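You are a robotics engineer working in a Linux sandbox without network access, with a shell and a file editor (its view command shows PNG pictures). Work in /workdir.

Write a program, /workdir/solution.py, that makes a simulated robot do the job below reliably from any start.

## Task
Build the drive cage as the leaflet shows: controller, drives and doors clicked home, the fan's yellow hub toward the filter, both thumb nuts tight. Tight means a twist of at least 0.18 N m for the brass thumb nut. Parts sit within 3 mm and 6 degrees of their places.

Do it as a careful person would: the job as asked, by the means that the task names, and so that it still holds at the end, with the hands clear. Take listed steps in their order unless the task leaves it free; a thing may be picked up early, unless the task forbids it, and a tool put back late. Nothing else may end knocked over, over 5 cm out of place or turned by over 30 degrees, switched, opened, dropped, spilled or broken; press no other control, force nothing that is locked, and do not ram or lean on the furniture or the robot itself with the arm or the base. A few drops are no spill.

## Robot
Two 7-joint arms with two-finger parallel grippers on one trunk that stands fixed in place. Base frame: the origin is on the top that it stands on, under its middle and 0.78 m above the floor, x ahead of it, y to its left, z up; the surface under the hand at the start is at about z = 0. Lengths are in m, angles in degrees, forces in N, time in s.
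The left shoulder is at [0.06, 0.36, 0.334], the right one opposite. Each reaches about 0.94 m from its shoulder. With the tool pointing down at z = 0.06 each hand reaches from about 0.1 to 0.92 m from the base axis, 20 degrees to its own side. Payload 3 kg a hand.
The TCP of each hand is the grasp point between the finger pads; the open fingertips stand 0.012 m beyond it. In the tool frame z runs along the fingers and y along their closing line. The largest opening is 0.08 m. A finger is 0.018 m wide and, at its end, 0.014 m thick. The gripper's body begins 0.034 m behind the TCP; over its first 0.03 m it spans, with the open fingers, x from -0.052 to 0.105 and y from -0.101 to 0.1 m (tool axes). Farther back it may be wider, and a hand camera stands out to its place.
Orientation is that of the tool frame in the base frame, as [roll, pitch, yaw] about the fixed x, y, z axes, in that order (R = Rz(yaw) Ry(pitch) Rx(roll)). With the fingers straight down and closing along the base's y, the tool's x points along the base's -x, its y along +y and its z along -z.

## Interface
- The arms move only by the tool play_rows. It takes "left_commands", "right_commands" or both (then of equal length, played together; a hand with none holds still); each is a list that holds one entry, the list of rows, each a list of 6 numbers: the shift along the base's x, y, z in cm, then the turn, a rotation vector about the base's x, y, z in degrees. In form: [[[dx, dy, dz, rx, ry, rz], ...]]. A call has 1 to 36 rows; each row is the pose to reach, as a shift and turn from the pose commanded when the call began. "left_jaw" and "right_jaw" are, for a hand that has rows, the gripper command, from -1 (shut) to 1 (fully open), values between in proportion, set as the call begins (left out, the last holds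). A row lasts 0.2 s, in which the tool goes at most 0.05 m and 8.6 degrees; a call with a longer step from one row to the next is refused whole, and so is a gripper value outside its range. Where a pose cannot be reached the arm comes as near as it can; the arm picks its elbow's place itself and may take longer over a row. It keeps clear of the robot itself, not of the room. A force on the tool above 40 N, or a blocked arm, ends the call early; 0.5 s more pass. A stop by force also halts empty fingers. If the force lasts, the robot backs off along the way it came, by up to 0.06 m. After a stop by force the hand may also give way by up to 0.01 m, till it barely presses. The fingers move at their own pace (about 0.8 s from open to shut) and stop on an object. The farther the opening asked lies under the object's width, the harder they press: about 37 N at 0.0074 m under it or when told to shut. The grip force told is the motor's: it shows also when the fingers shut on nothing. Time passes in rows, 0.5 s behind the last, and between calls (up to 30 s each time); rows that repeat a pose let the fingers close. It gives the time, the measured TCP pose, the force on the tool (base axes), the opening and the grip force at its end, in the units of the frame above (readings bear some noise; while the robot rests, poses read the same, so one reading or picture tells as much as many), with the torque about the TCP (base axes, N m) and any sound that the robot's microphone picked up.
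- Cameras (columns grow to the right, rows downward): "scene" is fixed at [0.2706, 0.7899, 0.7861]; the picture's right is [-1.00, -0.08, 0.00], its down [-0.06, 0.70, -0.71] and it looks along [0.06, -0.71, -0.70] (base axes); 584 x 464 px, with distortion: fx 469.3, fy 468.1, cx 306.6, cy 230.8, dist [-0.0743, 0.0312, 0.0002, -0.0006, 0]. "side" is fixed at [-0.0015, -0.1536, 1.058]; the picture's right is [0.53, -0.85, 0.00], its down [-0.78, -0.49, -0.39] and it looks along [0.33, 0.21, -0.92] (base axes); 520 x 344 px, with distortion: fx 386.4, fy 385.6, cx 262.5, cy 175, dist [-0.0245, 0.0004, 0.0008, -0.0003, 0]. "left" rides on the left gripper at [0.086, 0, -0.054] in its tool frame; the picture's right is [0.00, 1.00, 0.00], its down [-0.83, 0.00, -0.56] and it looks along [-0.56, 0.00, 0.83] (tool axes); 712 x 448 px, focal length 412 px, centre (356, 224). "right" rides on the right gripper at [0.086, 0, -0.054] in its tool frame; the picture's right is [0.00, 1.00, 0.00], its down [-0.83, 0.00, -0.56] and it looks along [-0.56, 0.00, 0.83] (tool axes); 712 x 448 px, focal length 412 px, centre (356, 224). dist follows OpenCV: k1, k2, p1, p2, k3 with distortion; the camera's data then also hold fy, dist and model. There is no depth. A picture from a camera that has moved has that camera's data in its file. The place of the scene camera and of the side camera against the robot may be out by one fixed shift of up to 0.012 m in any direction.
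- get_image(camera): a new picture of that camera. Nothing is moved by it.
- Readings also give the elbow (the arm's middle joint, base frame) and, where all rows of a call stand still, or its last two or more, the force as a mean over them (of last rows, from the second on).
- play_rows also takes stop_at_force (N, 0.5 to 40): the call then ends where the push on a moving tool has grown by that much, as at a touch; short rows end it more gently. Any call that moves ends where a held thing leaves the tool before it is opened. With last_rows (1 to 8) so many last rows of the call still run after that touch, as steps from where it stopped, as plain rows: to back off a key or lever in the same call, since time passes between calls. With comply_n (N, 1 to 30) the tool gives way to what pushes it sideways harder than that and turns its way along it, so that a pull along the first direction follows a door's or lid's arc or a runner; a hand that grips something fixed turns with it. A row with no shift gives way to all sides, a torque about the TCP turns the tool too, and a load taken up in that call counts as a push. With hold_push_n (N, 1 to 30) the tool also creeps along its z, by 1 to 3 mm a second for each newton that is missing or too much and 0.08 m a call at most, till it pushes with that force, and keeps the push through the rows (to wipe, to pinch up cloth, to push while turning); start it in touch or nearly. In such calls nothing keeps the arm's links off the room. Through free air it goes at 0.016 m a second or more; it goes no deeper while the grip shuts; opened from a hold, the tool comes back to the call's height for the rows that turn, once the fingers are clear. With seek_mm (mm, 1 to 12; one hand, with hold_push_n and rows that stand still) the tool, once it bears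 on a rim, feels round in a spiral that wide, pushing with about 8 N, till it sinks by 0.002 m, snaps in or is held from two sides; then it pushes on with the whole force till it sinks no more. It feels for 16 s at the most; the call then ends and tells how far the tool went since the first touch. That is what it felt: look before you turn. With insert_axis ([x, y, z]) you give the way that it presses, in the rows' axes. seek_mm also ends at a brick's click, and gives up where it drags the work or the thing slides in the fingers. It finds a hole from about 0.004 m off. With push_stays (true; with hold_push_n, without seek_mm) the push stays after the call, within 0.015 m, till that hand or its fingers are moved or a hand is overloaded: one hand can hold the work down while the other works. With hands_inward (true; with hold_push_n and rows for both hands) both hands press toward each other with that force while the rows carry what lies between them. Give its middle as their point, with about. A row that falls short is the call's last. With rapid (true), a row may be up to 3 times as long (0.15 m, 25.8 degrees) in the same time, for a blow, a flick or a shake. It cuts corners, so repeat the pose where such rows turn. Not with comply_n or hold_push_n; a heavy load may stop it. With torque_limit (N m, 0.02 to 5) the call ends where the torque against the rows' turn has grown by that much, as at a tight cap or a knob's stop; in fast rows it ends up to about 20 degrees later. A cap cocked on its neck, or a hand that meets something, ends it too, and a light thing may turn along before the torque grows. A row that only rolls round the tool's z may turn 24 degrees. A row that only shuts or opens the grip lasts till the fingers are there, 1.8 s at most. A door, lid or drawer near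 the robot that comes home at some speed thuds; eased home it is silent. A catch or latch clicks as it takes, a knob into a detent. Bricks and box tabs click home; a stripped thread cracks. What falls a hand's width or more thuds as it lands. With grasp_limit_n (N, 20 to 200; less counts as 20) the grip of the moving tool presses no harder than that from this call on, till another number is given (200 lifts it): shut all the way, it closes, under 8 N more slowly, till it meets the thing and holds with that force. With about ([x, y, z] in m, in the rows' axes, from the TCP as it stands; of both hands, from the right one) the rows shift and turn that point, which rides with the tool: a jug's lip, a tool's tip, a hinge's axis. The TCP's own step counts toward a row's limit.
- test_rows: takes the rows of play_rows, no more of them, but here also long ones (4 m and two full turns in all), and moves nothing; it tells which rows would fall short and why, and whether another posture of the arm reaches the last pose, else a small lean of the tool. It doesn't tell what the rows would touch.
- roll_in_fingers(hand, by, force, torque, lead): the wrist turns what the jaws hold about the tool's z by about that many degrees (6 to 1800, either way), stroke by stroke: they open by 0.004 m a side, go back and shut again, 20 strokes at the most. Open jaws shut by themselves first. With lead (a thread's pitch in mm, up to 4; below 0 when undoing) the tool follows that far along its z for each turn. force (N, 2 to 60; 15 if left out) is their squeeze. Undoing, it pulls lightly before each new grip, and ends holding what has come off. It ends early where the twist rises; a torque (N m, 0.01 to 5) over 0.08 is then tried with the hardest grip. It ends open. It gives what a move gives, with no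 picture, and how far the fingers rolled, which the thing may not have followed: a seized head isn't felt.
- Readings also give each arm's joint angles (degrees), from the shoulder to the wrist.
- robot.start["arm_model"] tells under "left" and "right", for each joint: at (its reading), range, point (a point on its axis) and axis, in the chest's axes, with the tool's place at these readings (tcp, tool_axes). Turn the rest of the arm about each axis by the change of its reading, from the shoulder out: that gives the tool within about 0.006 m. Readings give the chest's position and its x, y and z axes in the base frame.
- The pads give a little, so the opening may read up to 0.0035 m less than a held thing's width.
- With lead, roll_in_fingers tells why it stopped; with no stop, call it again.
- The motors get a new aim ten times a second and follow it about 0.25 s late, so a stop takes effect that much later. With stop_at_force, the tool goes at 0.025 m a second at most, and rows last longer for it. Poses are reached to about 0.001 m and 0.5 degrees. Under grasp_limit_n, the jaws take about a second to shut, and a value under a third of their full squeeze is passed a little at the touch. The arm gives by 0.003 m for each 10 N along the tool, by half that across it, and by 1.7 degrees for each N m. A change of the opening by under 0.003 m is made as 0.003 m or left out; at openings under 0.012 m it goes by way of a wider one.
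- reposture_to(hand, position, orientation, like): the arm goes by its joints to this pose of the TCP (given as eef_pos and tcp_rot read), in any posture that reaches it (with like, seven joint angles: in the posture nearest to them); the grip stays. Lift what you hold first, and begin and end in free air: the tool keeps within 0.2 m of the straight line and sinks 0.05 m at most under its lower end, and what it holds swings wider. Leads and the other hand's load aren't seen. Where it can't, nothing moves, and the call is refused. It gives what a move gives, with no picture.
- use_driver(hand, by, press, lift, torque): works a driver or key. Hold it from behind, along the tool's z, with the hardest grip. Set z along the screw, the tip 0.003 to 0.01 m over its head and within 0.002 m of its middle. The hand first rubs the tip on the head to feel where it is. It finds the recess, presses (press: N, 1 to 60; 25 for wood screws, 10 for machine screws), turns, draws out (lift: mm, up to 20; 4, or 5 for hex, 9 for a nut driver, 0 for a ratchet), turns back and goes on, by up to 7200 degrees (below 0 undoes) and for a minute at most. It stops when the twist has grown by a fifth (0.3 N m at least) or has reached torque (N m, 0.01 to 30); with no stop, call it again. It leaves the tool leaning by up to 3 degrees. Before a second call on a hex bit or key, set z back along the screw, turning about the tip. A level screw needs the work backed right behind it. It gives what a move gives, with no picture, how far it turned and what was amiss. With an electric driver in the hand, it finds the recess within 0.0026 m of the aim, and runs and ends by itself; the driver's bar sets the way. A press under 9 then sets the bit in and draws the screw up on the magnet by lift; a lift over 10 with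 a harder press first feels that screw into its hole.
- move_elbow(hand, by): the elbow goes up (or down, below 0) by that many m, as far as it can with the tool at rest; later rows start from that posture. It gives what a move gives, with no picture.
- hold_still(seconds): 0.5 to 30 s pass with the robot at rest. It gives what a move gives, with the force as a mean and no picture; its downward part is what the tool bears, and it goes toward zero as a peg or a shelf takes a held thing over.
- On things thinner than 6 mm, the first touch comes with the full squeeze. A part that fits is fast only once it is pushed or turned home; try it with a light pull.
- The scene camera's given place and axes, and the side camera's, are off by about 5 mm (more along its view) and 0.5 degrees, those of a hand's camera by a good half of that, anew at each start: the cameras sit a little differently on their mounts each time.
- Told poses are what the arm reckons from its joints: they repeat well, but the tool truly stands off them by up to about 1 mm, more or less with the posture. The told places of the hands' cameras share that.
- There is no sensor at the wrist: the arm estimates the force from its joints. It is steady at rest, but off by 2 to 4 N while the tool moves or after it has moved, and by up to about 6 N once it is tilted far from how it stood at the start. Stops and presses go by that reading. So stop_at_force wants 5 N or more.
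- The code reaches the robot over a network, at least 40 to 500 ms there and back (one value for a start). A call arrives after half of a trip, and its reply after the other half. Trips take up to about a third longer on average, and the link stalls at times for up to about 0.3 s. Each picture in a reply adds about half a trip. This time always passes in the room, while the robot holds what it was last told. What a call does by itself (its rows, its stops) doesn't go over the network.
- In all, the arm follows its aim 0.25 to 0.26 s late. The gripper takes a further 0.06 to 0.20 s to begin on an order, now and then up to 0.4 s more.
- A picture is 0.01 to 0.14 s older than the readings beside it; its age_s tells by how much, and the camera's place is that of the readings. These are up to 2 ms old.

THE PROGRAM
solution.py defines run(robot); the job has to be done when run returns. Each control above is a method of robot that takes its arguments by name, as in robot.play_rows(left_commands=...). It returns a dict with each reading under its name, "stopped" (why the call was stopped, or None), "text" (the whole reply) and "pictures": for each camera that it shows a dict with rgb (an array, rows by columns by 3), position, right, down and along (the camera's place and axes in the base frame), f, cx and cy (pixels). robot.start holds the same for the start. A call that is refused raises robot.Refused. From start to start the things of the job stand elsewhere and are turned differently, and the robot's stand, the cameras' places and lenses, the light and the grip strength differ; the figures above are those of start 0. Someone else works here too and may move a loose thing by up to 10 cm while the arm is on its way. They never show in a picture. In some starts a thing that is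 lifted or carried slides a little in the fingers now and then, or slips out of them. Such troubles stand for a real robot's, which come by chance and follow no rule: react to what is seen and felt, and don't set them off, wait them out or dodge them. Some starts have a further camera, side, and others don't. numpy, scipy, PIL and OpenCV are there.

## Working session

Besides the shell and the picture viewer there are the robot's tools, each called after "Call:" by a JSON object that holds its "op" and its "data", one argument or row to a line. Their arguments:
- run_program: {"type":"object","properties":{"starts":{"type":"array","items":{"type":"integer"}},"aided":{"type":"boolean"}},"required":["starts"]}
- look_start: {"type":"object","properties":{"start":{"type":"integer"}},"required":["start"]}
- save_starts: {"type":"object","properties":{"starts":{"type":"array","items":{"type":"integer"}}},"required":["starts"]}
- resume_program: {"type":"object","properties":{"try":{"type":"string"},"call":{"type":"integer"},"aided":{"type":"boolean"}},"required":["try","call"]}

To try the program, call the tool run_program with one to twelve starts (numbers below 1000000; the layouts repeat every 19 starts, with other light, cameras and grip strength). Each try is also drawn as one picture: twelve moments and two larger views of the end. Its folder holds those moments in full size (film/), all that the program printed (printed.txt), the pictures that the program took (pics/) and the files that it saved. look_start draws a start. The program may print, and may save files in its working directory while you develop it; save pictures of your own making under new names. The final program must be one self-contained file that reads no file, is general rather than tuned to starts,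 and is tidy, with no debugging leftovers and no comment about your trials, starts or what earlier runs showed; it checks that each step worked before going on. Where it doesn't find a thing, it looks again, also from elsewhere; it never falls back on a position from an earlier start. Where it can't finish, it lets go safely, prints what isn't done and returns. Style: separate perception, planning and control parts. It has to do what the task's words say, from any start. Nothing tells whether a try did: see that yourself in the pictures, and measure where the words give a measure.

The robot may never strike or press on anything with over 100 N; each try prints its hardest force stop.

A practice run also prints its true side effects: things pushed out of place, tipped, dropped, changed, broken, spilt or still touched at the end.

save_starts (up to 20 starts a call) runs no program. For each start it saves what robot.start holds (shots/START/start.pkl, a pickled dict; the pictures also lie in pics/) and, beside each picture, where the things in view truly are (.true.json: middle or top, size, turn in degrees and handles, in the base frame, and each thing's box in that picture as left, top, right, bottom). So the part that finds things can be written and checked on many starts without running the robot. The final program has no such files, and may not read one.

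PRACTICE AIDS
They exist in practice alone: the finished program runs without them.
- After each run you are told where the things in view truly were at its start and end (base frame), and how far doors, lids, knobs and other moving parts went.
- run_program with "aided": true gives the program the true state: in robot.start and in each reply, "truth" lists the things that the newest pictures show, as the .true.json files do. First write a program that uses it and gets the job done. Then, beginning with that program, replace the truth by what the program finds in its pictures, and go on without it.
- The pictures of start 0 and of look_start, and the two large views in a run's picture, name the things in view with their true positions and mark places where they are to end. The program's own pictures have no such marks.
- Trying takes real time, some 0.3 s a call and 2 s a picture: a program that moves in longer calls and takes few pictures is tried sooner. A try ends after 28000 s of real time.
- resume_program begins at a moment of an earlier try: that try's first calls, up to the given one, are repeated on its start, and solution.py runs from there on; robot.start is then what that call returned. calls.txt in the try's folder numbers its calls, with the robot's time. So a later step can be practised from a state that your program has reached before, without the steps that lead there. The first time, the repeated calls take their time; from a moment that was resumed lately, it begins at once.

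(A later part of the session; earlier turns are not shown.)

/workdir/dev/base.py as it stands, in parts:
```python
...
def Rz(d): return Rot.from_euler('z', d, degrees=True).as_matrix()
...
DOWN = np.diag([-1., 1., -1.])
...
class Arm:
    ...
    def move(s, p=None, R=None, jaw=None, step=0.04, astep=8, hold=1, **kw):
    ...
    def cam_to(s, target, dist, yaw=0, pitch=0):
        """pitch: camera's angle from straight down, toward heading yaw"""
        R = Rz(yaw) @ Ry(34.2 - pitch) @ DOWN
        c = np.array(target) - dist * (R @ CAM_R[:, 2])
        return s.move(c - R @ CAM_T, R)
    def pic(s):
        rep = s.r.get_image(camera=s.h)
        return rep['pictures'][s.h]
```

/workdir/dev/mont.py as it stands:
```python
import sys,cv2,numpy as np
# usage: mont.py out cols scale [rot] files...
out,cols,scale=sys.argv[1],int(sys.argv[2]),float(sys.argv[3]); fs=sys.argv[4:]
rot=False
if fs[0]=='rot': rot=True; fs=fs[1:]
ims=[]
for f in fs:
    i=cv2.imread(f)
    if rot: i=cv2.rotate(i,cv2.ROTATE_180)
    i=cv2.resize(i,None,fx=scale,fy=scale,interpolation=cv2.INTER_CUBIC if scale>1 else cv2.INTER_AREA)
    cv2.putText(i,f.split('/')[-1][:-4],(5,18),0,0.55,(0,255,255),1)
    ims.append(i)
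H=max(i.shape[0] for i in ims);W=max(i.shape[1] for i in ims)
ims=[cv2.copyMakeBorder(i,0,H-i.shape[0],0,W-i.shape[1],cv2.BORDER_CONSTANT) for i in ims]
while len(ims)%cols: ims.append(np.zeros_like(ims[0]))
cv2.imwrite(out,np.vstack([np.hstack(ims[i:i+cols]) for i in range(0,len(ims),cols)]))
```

View /workdir/v/a.png

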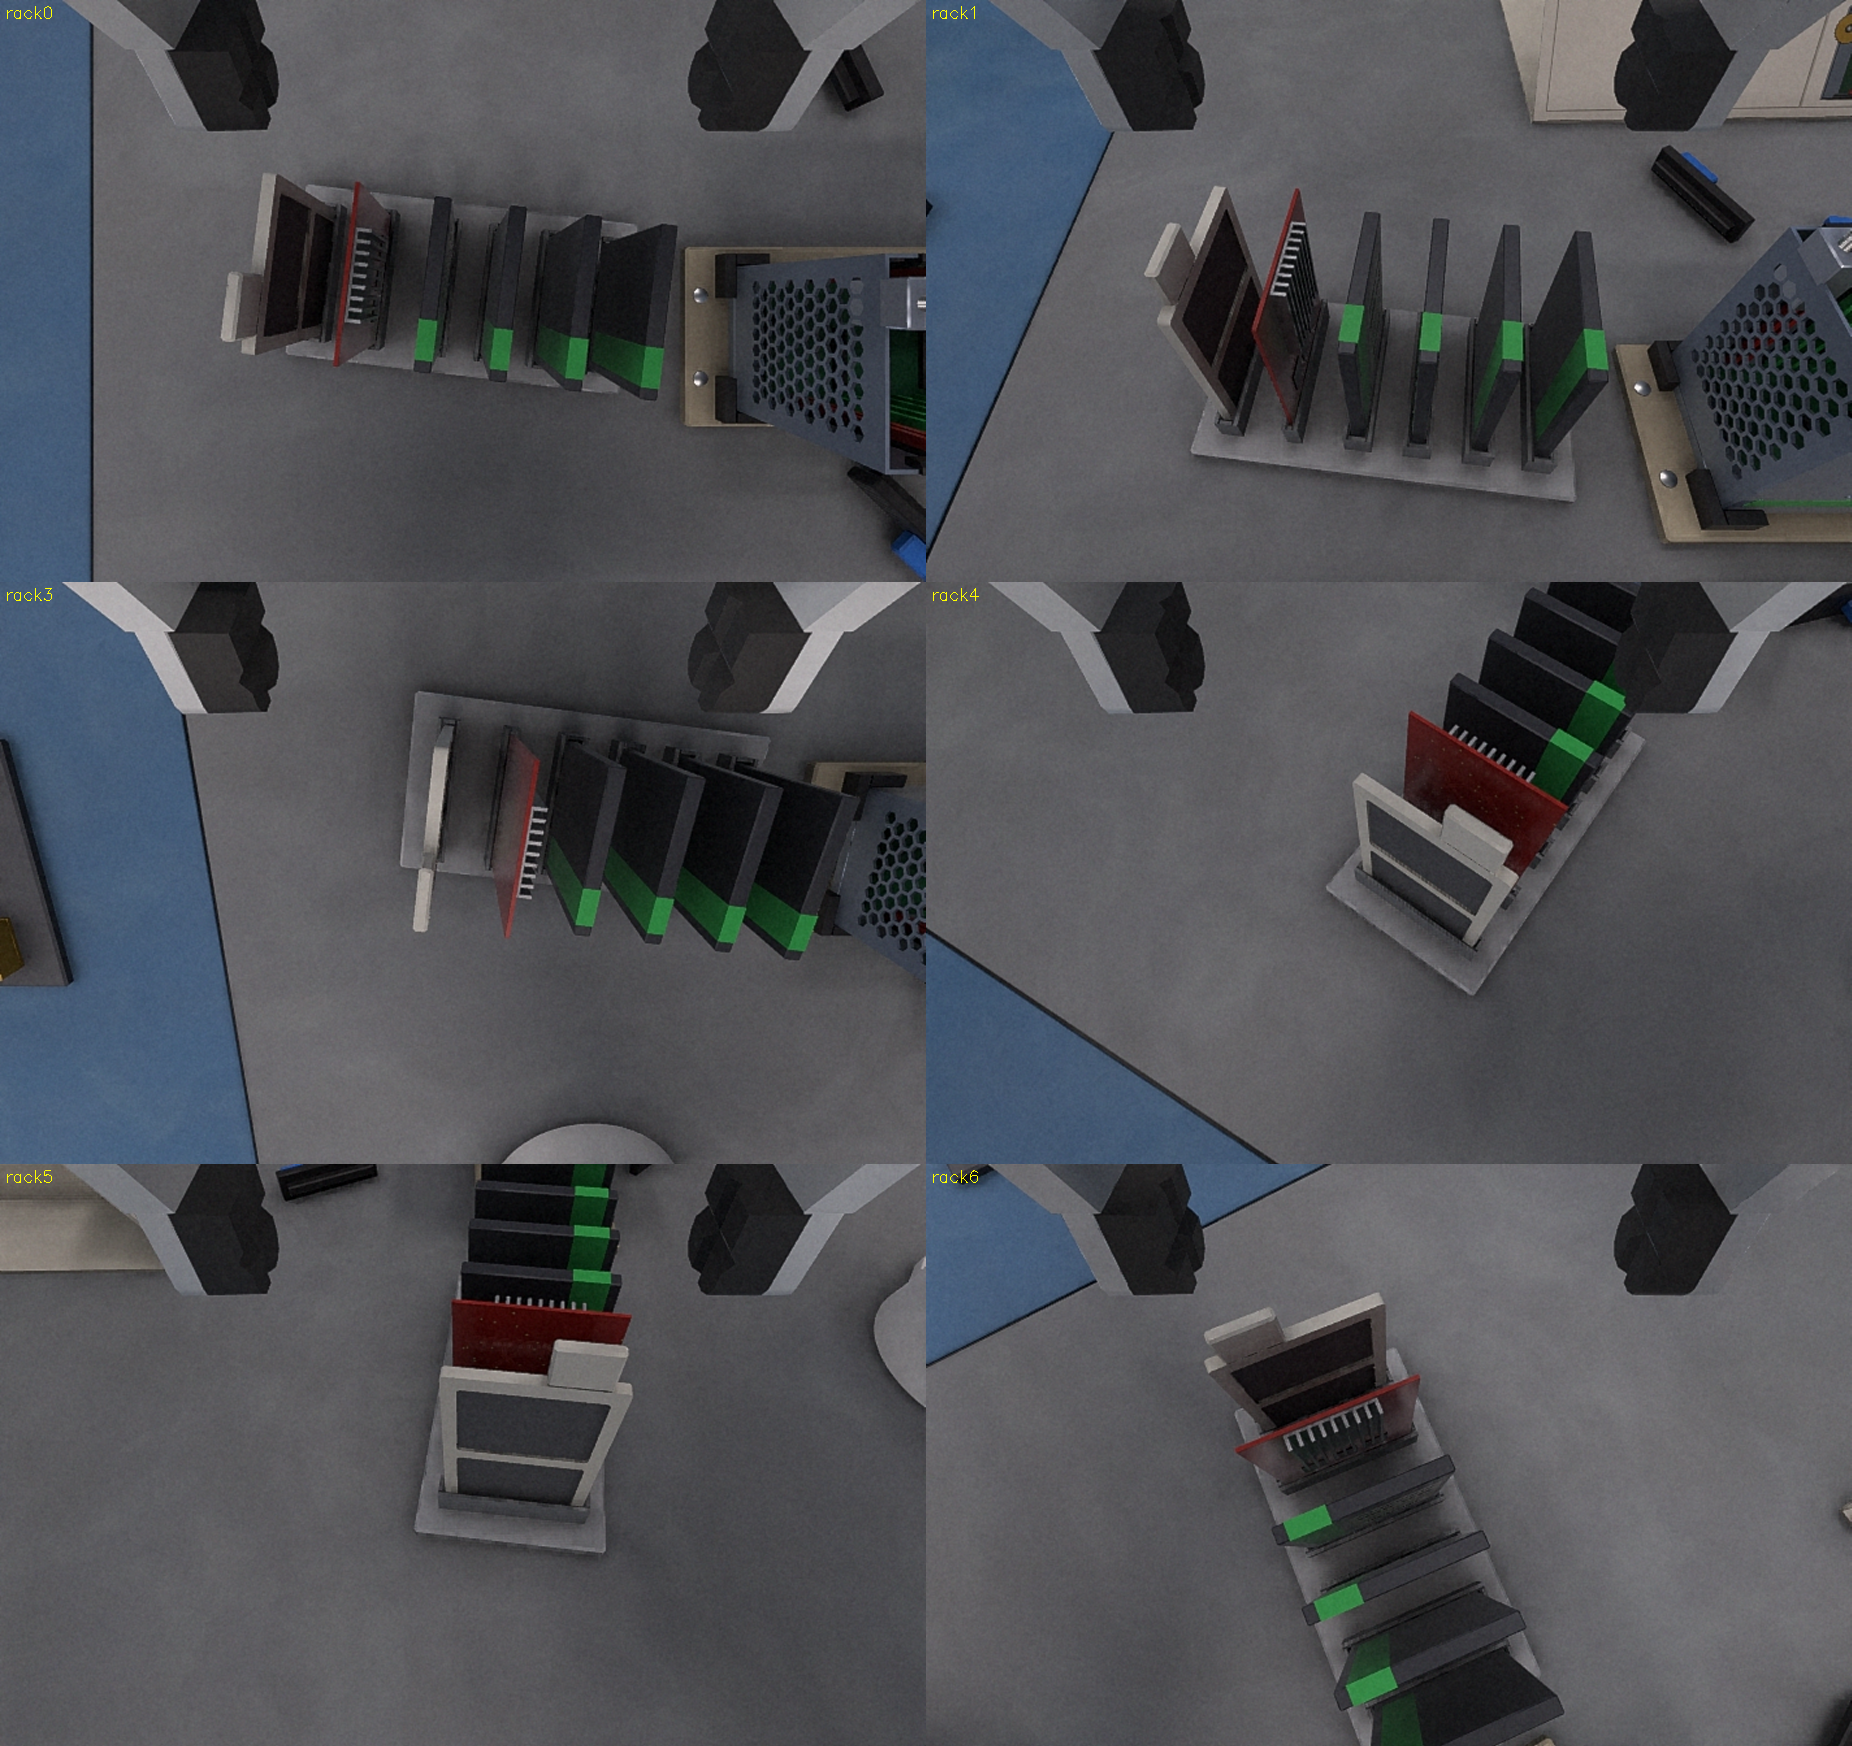

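View /workdir/v/b.png

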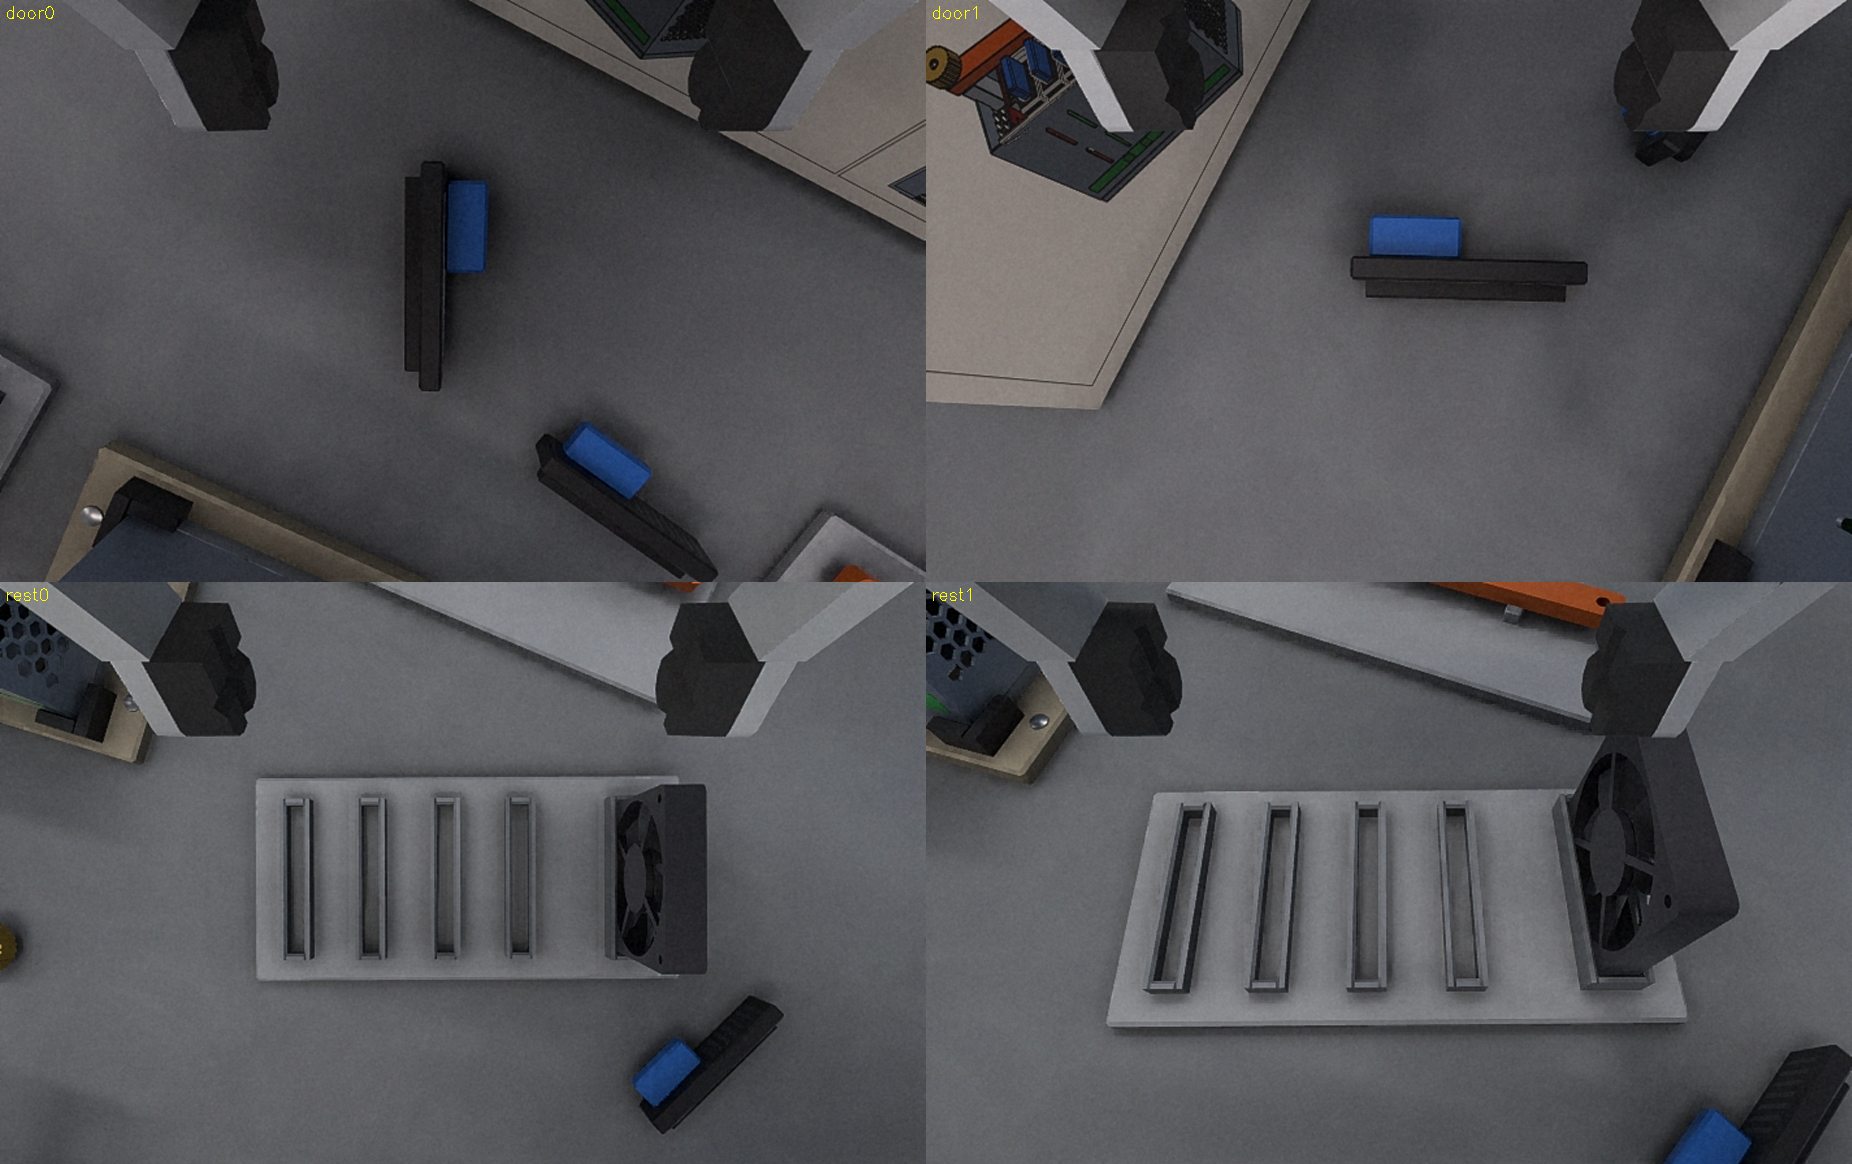

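View /workdir/v/c.png

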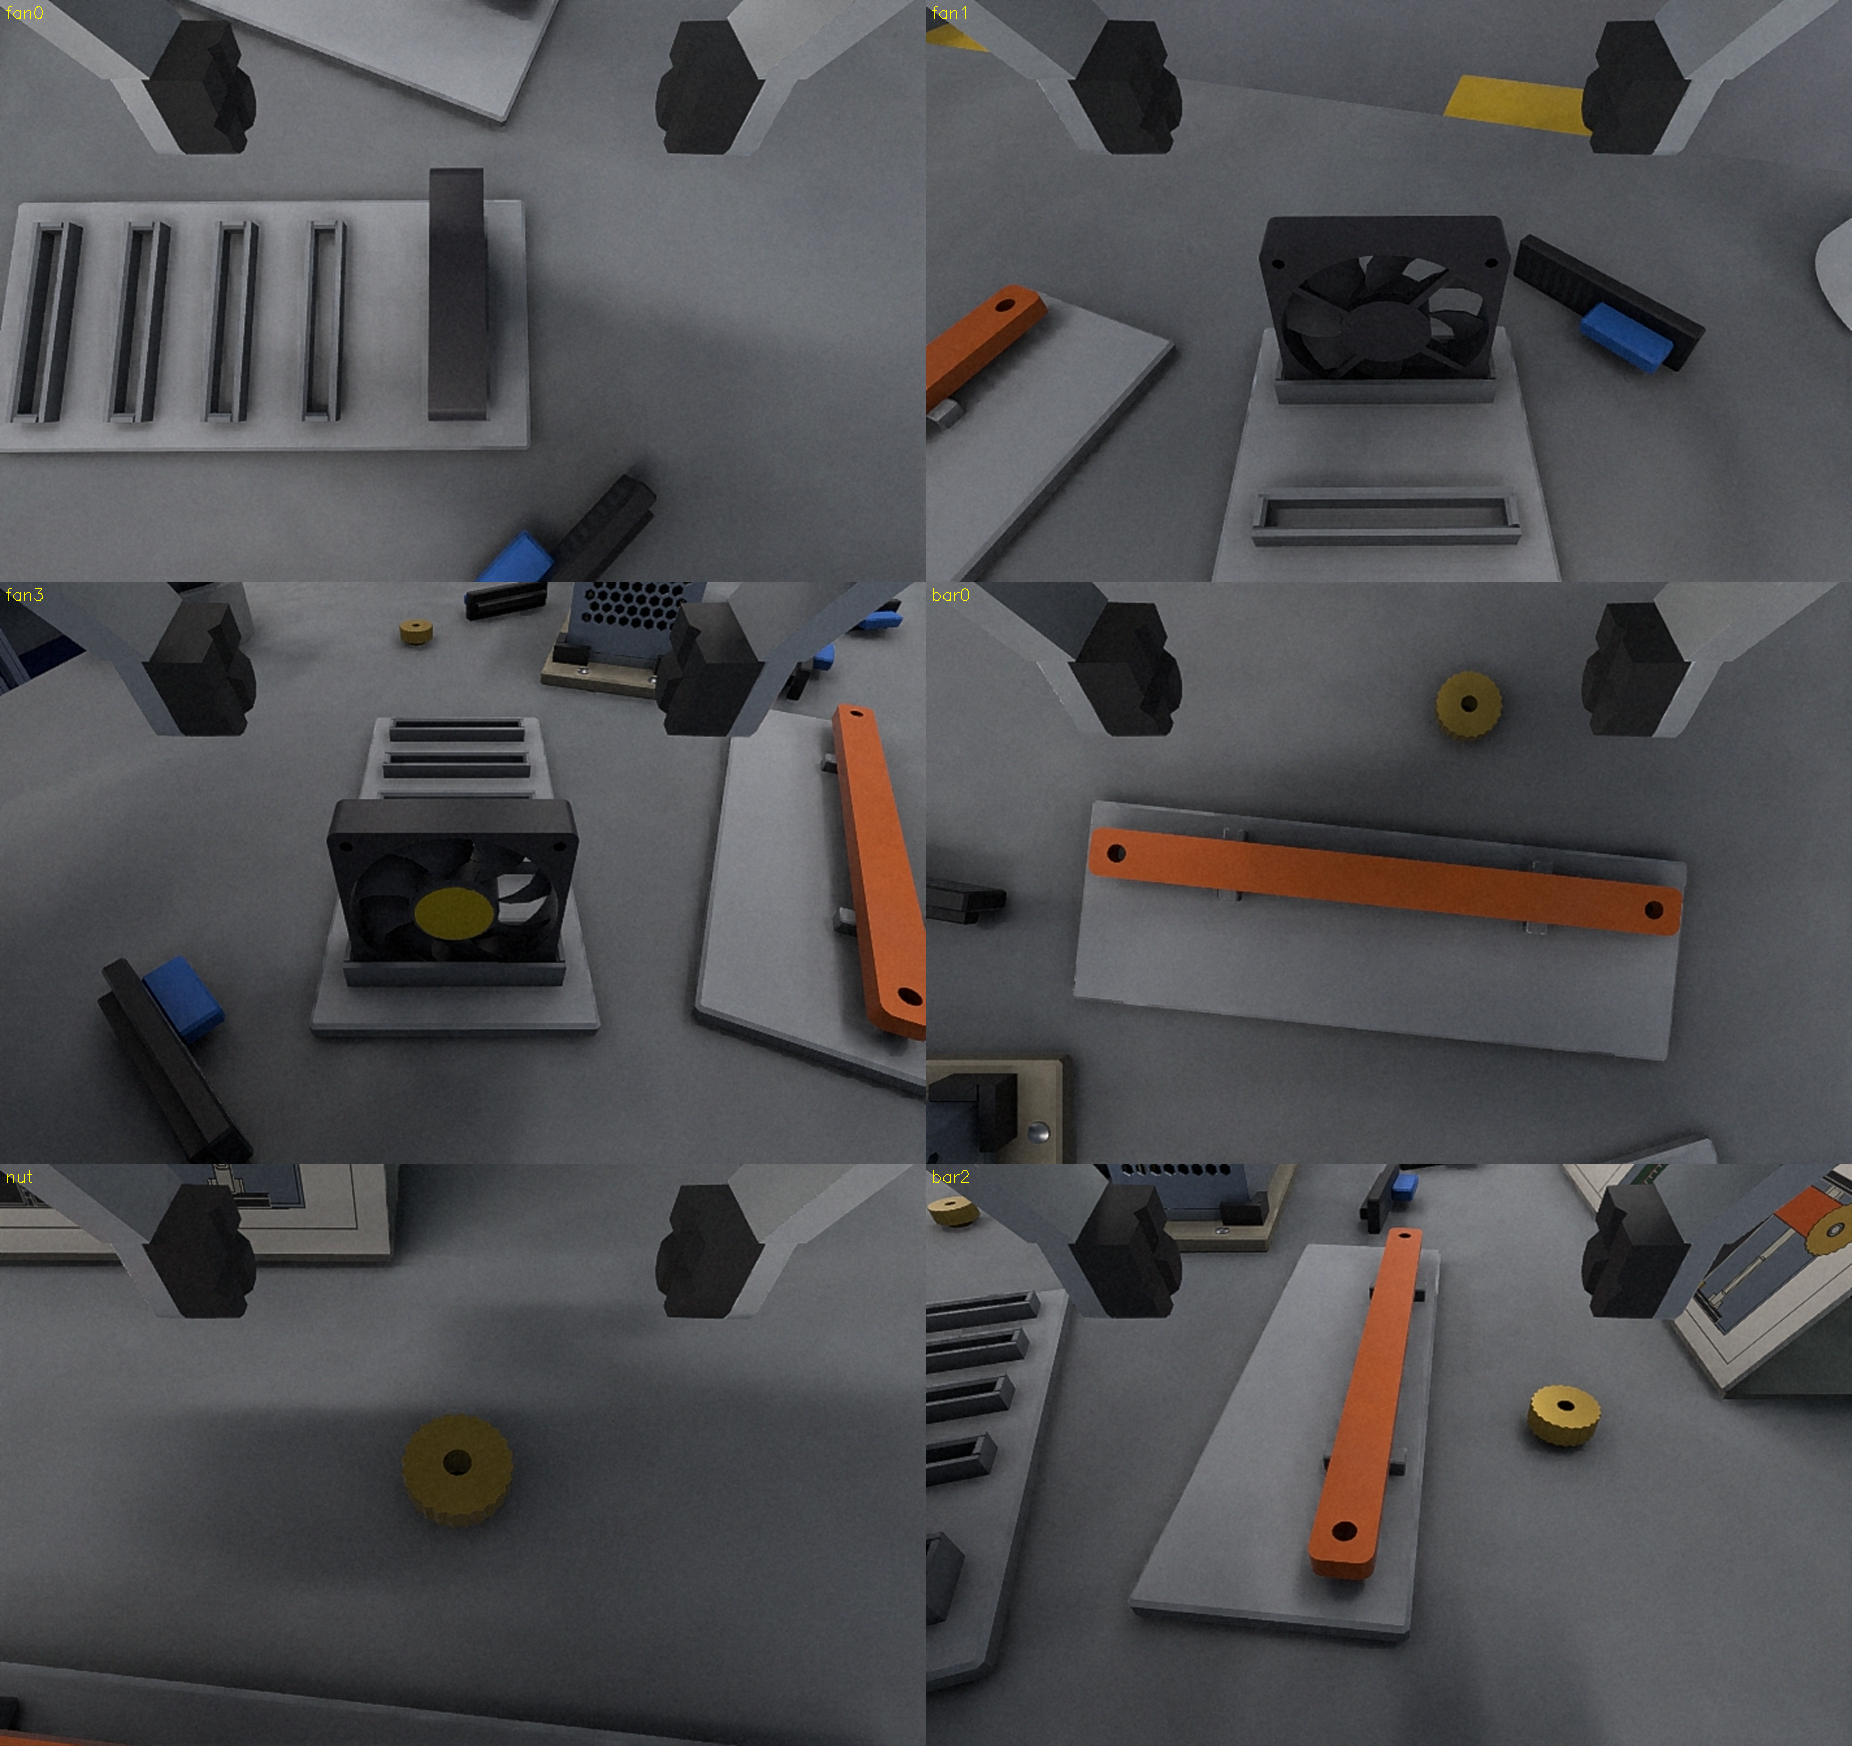

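```bash
cd /workdir; cat dev/base.py > solution.py; cat >> solution.py <<'E'

def run(robot):
    L, R = Arm(robot, 'left'), Arm(robot, 'right')
    R.move([0.35, -0.4, 0.35])
    def shot(A,name,*a):
        A.cam_to(*a); p=A.pic(); pickle.dump((p,A.rep),open(name+'.pkl','wb')); cv2.imwrite(name+'.png',p['rgb'][...,::-1])
        print(name, np.round((A.mp-A.p)*1000,1), np.round(Rot.from_matrix(A.mR@A.R.T).as_rotvec(degrees=True),2))
    for A in (L,R):
        h=A.h[0]
        A.move([0.4,0.13,0.3],DOWN)
        c=(0.34,0.13,0.12)
        k=0
        for yaw,pitch,d in [(0,0,0.22),(0,25,0.2),(0,45,0.2),(-45,20,0.22),(-90,10,0.25),(-90,35,0.24),(-45,40,0.22),(45,20,0.22),(90,10,0.25),(90,35,0.24),(45,40,0.22),(0,10,0.17)]:
            if A is L and yaw==90 and pitch==35: pass
            shot(A,f'{h}cage{k}',c,d,yaw,pitch); k+=1
        for y in (0.05,0.13,0.21):
            shot(A,f'{h}cage{k}',(0.34,y,0.128),0.135,0,20); k+=1
        A.move([0.4,0.13,0.33],DOWN)
        for yaw,pitch in [(0,45),(-30,45),(30,45),(0,25)]:
            shot(A,f'{h}leaf{k}',(0.66,0.067,0.1),0.3,yaw,pitch); k+=1
        A.move([0.4,0.13,0.33],DOWN)
        for j in (0.5,0,-0.5,-1):
            A.move(jaw=j,hold=6); p=A.pic(); pickle.dump((p,A.rep),open(f'{h}jaw{k}.pkl','wb')); cv2.imwrite(f'{h}jaw{k}.png',p['rgb'][...,::-1]); k+=1
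        A.move(jaw=1,hold=5)
        if A is L: A.move([0.35,0.5,0.35],DOWN)
    # the right camera looks at the left hand
    R.move([0.4,-0.2,0.35],DOWN)
    L.move([0.4,0.15,0.3],Rz(90)@DOWN)
    shot(R,'rhand0',(0.4,0.15,0.32),0.25,90,90)
    shot(R,'rhand1',(0.4,0.15,0.30),0.17,90,90)
    L.move(jaw=-1,hold=6)
    shot(R,'rhand2',(0.4,0.15,0.30),0.17,90,90)
    shot(R,'rhand3',(0.4,0.15,0.38),0.36,90,90)
    L.move([0.4,0.15,0.3],DOWN)
    shot(R,'rhand4',(0.4,0.15,0.38),0.36,90,90)
    shot(R,'rhand5',(0.4,0.15,0.30),0.24,90,90)
E
```

```text
(no output)
```

Call:
{"op": "run_program", "data": {
  "starts": [0]
}}

```text
start 0: the program ran to its end; ended at 139 s after 118 calls; force stops 0; side effects: pressed on wallx+ with the arm or base; picture: runs/004_start0/film.png
truly, at the start (base frame, m): cage fan middle [0.305, -0.248, 0.043], turned -73.0 degrees; dust filter middle [0.377, 0.466, 0.072], turned -97.0 degrees; lock bar middle [0.463, -0.129, 0.019], turned -96.0 degrees; slim drive middle [0.358, 0.312, 0.058], turned -97.0 degrees; slim drive middle [0.362, 0.341, 0.058], turned -97.0 degrees; slim drive middle [0.365, 0.371, 0.058], turned -97.0 degrees; slim drive middle [0.369, 0.401, 0.058], turned -97.0 degrees; bay door middle [0.512, 0.17, 0.011], turned -63.0 degrees; bay door middle [0.229, 0.133, 0.011], turned 138.0 degrees; bay door middle [0.232, -0.307, 0.011], turned 63.0 degrees; bay door middle [0.466, 0.066, 0.011], turned -8.0 degrees; brass thumb nut middle [0.179, 0.045, 0.007], turned -82.0 degrees; brass thumb nut middle [0.532, -0.161, 0.007], turned -49.0 degrees; controller board middle [0.373, 0.43, 0.063], turned -97.0 degrees; drive cage leaflet middle [0.695, 0.067, 0.133], turned -89.0 degrees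; lock bar rest middle [0.443, -0.127, 0.008], turned -96.0 degrees
truly, at the end (base frame, m): cage fan middle [0.305, -0.248, 0.043], turned -73.0 degrees; dust filter middle [0.377, 0.466, 0.072], turned -97.0 degrees; lock bar middle [0.463, -0.129, 0.019], turned -96.0 degrees; slim drive middle [0.358, 0.312, 0.058], turned -97.0 degrees; slim drive middle [0.362, 0.341, 0.058], turned -97.0 degrees; slim drive middle [0.365, 0.371, 0.058], turned -97.0 degrees; slim drive middle [0.369, 0.401, 0.058], turned -97.0 degrees; bay door middle [0.512, 0.17, 0.011], turned -63.0 degrees; bay door middle [0.229, 0.133, 0.011], turned 138.0 degrees; bay door middle [0.232, -0.307, 0.011], turned 63.0 degrees; bay door middle [0.466, 0.066, 0.011], turned -8.0 degrees; brass thumb nut middle [0.179, 0.045, 0.007], turned -82.0 degrees; brass thumb nut middle [0.532, -0.161, 0.007], turned -49.0 degrees; controller board middle [0.373, 0.43, 0.063], turned -97.0 degrees; drive cage frame middle [0.34, 0.13, 0.083], turned -90.0 degrees; drive cage leaflet middle [0.695, 0.067, 0.133], turned -89.0 degrees
lcage0 [-0.1  0.2  0.8] [-0.08  0.2  -0.24]
lcage1 [0.4 0.9 0.4] [ 0.  -0.2 -0. ]
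lcage2 [ 0.3 -0.1  0.2] [-0.1  -0.1   0.18]
lcage3 [0.2 0.  0.2] [0.14 0.28 0.02]
lcage4 [0.3 0.3 0.5] [-0. -0. -0.]
lcage5 [-0.1  0.   0.1] [-0.1 -0.2  0. ]
lcage6 [0.4 0.3 0.6] [0.   0.14 0.19]
lcage7 [-0.3  0.3  0.2] [-0.07 -0.07 -0.08]
lcage8 [-0.1  0.4  0.2] [-0.1  -0.18 -0.12]
lcage9 [0.4 0.1 0.2] [-0.1 -0.1 -0.1]
lcage10 [0.2 0.2 0.3] [ 0.07 -0.07 -0.2 ]
lcage11 [ 0.1  0.8 -0.4] [-0.27  0.   -0.08]
lcage12 [-0.3  0.4 -0.3] [-0.   0.3  0.1]
lcage13 [-0.7  0.5 -0.1] [-0.1   0.2   0.12]
lcage14 [-0.1  0.   0.2] [-0.1   0.2   0.12]
lleaf15 [0.  0.  0.1] [-0.1   0.1   0.18]
lleaf16 [0.1 0.1 0.7] [-0.12  0.18 -0.04]
lleaf17 [ 0.4 -0.3  0.1] [ 0.07  0.27 -0.06]
lleaf18 [0.  0.  0.5] [-0.1   0.   -0.08]
rcage0 [-0.1  0.2 -0. ] [0.17 0.   0.19]
rcage1 [-0.1  0.3  0.7] [0.3  0.1  0.25]
rcage2 [-0.1  0.6 -0.1] [ 0.1  -0.    0.02]
rcage3 [0.5 0.6 0.1] [-0.21  0.07  0.05]
rcage4 [ 0.   0.5 -0.3] [0.1  0.09 0.24]
rcage5 [ 0.3 -0.1 -0.3] [-0.1  0.  -0.1]
rcage6 [ 0.2 -0.3  0.1] [-0.07  0.21  0.08]
rcage7 [0.3 0.4 0.3] [ 0.07  0.07 -0.02]
rcage8 [ 0.6  0.5 -0.3] [ 0.1 -0.  -0.1]
rcage9 [ 0.3 -0.  -0.5] [ 0.1 -0.  -0.1]
rcage10 [-0.1 -0.  -0.1] [-0.07 -0.21 -0.12]
rcage11 [ 0.5  0.7 -0.3] [ 0.27  0.1  -0.02]
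rcage12 [-0.3 -0.1 -0.3] [-0.  -0.   0.3]
rcage13 [-0.1  0.2 -0.5] [-0.1   0.1  -0.08]
rcage14 [-0.2  0.1 -0.3] [-0.1   0.1  -0.08]
rleaf15 [ 0.   0.  -0.7] [-0.2  -0.1   0.06]
rleaf16 [0.2 0.5 0.1] [-0.05 -0.09 -0.  ]
rleaf17 [ 0.2 -0.3  0.4] [ 0.17  0.1  -0.06]
rleaf18 [ 0.  -0.5 -0.1] [ 0.1  -0.1  -0.02]
STOPPED stopped in row 10 (right hand): the arm was blocked (forearm on something outside); the commanded pose is now the measured one
STOPPED stopped in row 3 (right hand): the arm was blocked (forearm on something outside); the commanded pose is now the measured one
rhand0 [0. 0. 0.] [0. 0. 0.]
rhand1 [ 1.2 -2.9  2.1] [ 0.5  -0.17  0.15]
rhand2 [ 1.2 -3.3  2. ] [ 0.5  -0.17  0.05]
STOPPED stopped in row 4 (right hand): the arm was blocked (forearm on something outside); the commanded pose is now the measured one
rhand3 [0. 0. 0.] [0. 0. 0.]
STOPPED stopped in row 2 (right hand): the arm was blocked (forearm on something outside); the commanded pose is now the measured one
rhand4 [0. 0. 0.] [0. 0. 0.]
STOPPED stopped in row 2 (right hand): the arm was blocked (forearm on something outside); the commanded pose is now the measured one
rhand5 [0. 0. 0.] [0. 0. 0.]
```

```bash
cd /workdir; P=runs/004_start0; ls $P/film; python3 dev/mont.py v/a.png 2 1.1 rot $P/rhand{0,1,2,4}.png $P/rjaw{20,22}.png
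```

```text
00_0s.png
01_12s.png
02_23s.png
03_35s.png
04_47s.png
05_60s.png
06_77s.png
07_89s.png
08_101s.png
09_114s.png
10_129s.png
11_139s.png
```

View /workdir/v/a.png

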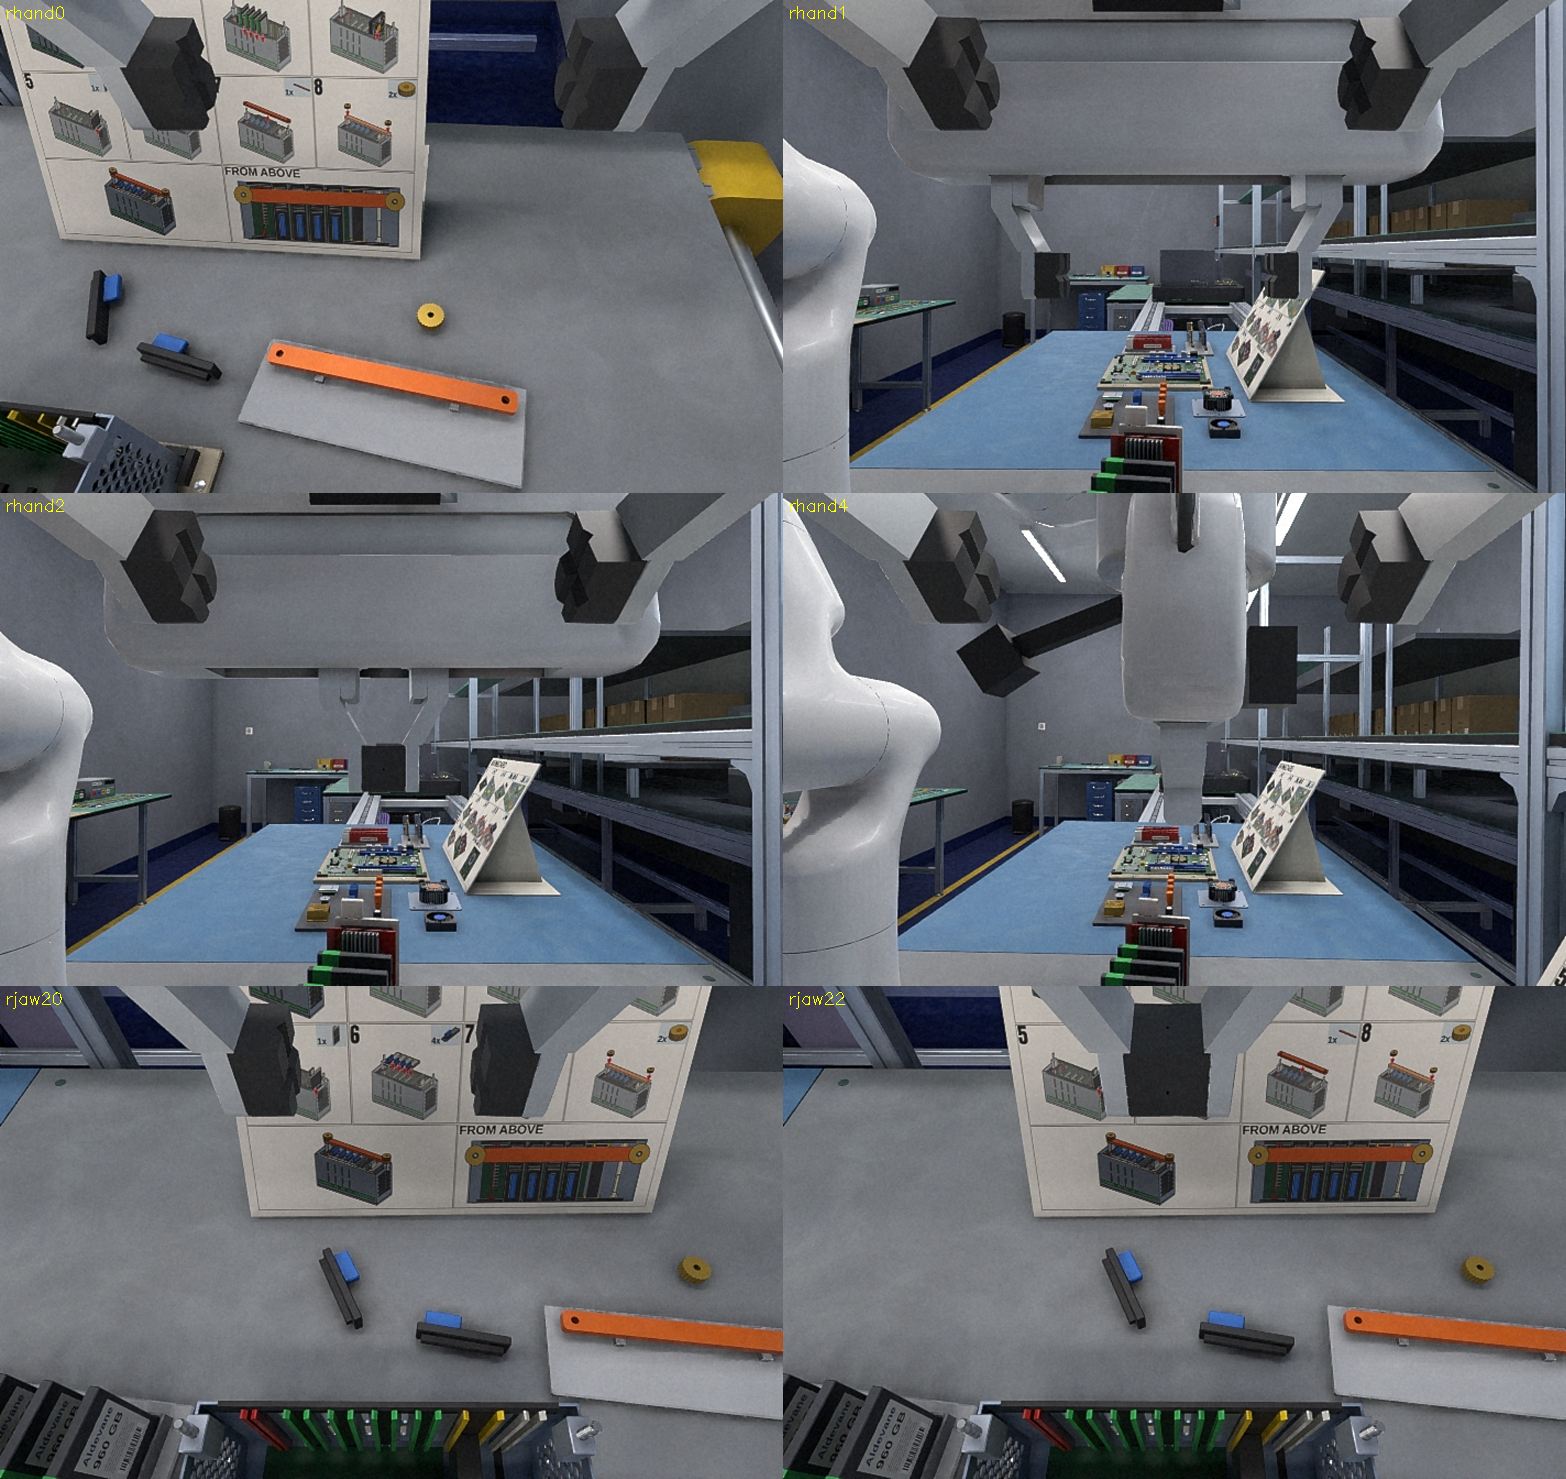

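View /workdir/runs/004_start0/film.png

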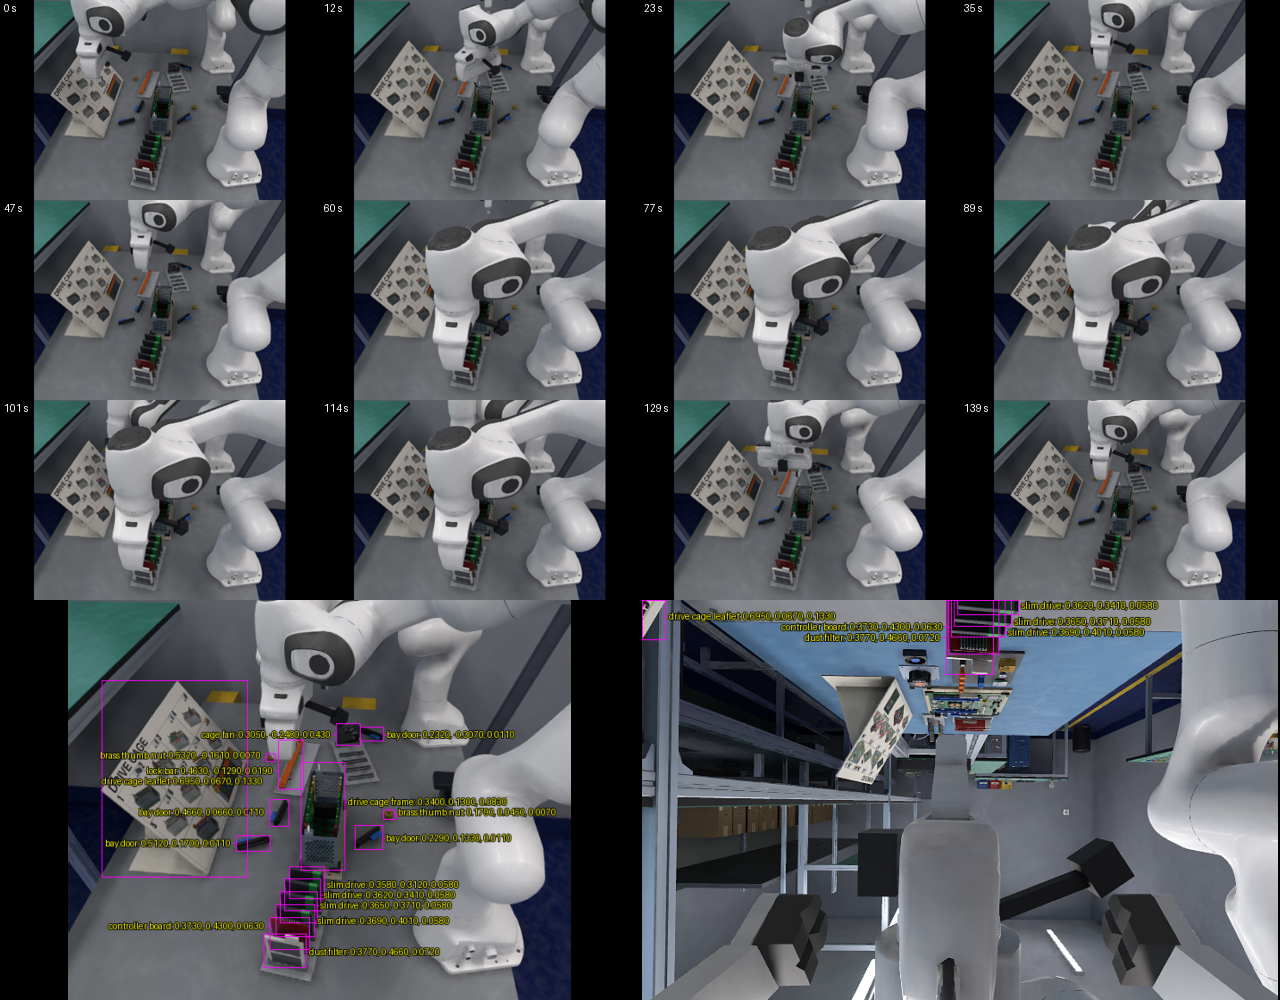

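```bash
cd /workdir; cat > dev/ba.py <<'E'
import numpy as np, cv2, pickle, glob, sys
from scipy.spatial.transform import Rotation as Rot
from scipy.optimize import least_squares
def camof(p):
    R=np.array([p['right'],p['down'],p['along']],float).T
    U,_,V=np.linalg.svd(R); return U@V, np.array(p['position'],float)
res={}
for h in 'lr':
    fs=sorted(glob.glob(f'runs/004_start0/{h}cage*.pkl')+glob.glob(f'runs/004_start0/{h}leaf*.pkl'))
    P=[pickle.load(open(f,'rb'))[0] for f in fs]
    sift=cv2.SIFT_create(3000,contrastThreshold=0.015)
    F=[]
    for p in P:
        g=cv2.cvtColor(p['rgb'],cv2.COLOR_RGB2GRAY); m=np.full(g.shape,255,np.uint8); m[315:,:220]=0; m[315:,480:]=0
        g2=cv2.resize(g,None,fx=2,fy=2,interpolation=cv2.INTER_CUBIC)
        k,d=sift.detectAndCompute(g2,cv2.resize(m,None,fx=2,fy=2))
        F.append(((np.array([x.pt for x in k])-0.25+0.5)/2-0.5,d))
    C=[camof(p) for p in P]; f=P[0]['f']
    bf=cv2.BFMatcher()
    M=[]
    for i in range(len(P)):
        for j in range(i):
            mm=bf.knnMatch(F[i][1],F[j][1],k=2)
            g=[(a.queryIdx,a.trainIdx) for a,b in mm if a.distance<0.7*b.distance]
            if len(g)<8: continue
            g=np.array(g)
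            M.append(np.c_[np.full(len(g),i),np.full(len(g),j),F[i][0][g[:,0]],F[j][0][g[:,1]]])
    M=np.vstack(M); I,J=M[:,0].astype(int),M[:,1].astype(int)
    Rs=np.array([c[0] for c in C]); ts=np.array([c[1] for c in C])
    def resid(x,sel,k=None):
        dR=Rot.from_rotvec(x[3:6]).as_matrix()
        def rays(idx,uv):
            n=np.c_[(uv[:,0]-355.5)/(f*(1+x[6])),(uv[:,1]-223.5)/(f*(1+x[6]))]
            n=n*(1+x[7]*(n**2).sum(1))[:,None]
            d=np.c_[n,np.ones(len(n))]@dR.T
            return ts[idx]+Rs[idx]@x[:3], np.einsum('nij,nj->ni',Rs[idx],d)
        o1,d1=rays(I[sel],M[sel,2:4]); o2,d2=rays(J[sel],M[sel,4:6])
        b=o2-o1; n1=np.cross(b,d1); n2=np.cross(b,d2)
        e=(n1*d2).sum(1)
        return f*e/np.sqrt((n1**2).sum(1)+(n2**2).sum(1))
    for free in (6,8):
        x=np.zeros(8); sel=np.abs(resid(x,slice(None)))<15
        for sc in (4,1,0.5):
            r=least_squares(lambda y:resid(np.r_[y,np.zeros(8-free)],sel),x[:free],loss='cauchy',f_scale=sc,x_scale=0.01); x[:free]=r.x
            sel=np.abs(resid(x,slice(None)))<4*sc
        print(h,len(M),sel.sum(),'t mm',np.round(x[:3]*1e3,2),'r deg',np.round(np.degrees(x[3:6]),3),x[6:],'rms',resid(x,sel).std(), 'sd',np.round(np.sqrt(np.diag(np.linalg.inv(r.jac.T@r.jac)))[:6]*0.5*1e3,2))
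        if free==6: res[h]=x[:6].copy()
pickle.dump(res,open('dev/cal0.pkl','wb'))
E
python3 dev/ba.py
```

```text
l 8928 3535 t mm [4.02 0.   1.8 ] r deg [ 0.061  0.091 -0.078] [0. 0.] rms 0.5265605706665902 sd [0.05 0.06 0.1  0.2  0.14 0.17]
l 8928 3535 t mm [4.02 0.01 1.73] r deg [ 0.065  0.092 -0.078] [-0.00018104 -0.00100408] rms 0.5268067411573292 sd [0.05 0.06 0.21 0.22 0.14 0.17]
r 10158 3701 t mm [-1.41  3.13 -0.93] r deg [-0.105  0.038 -0.096] [0. 0.] rms 0.5365165691675827 sd [0.05 0.07 0.1  0.22 0.15 0.16]
r 10158 3701 t mm [-1.44  3.13 -2.09] r deg [-0.11   0.042 -0.094] [ 0.00229318 -0.00296885] rms 0.5336971660094303 sd [0.05 0.07 0.18 0.24 0.13 0.16]
```

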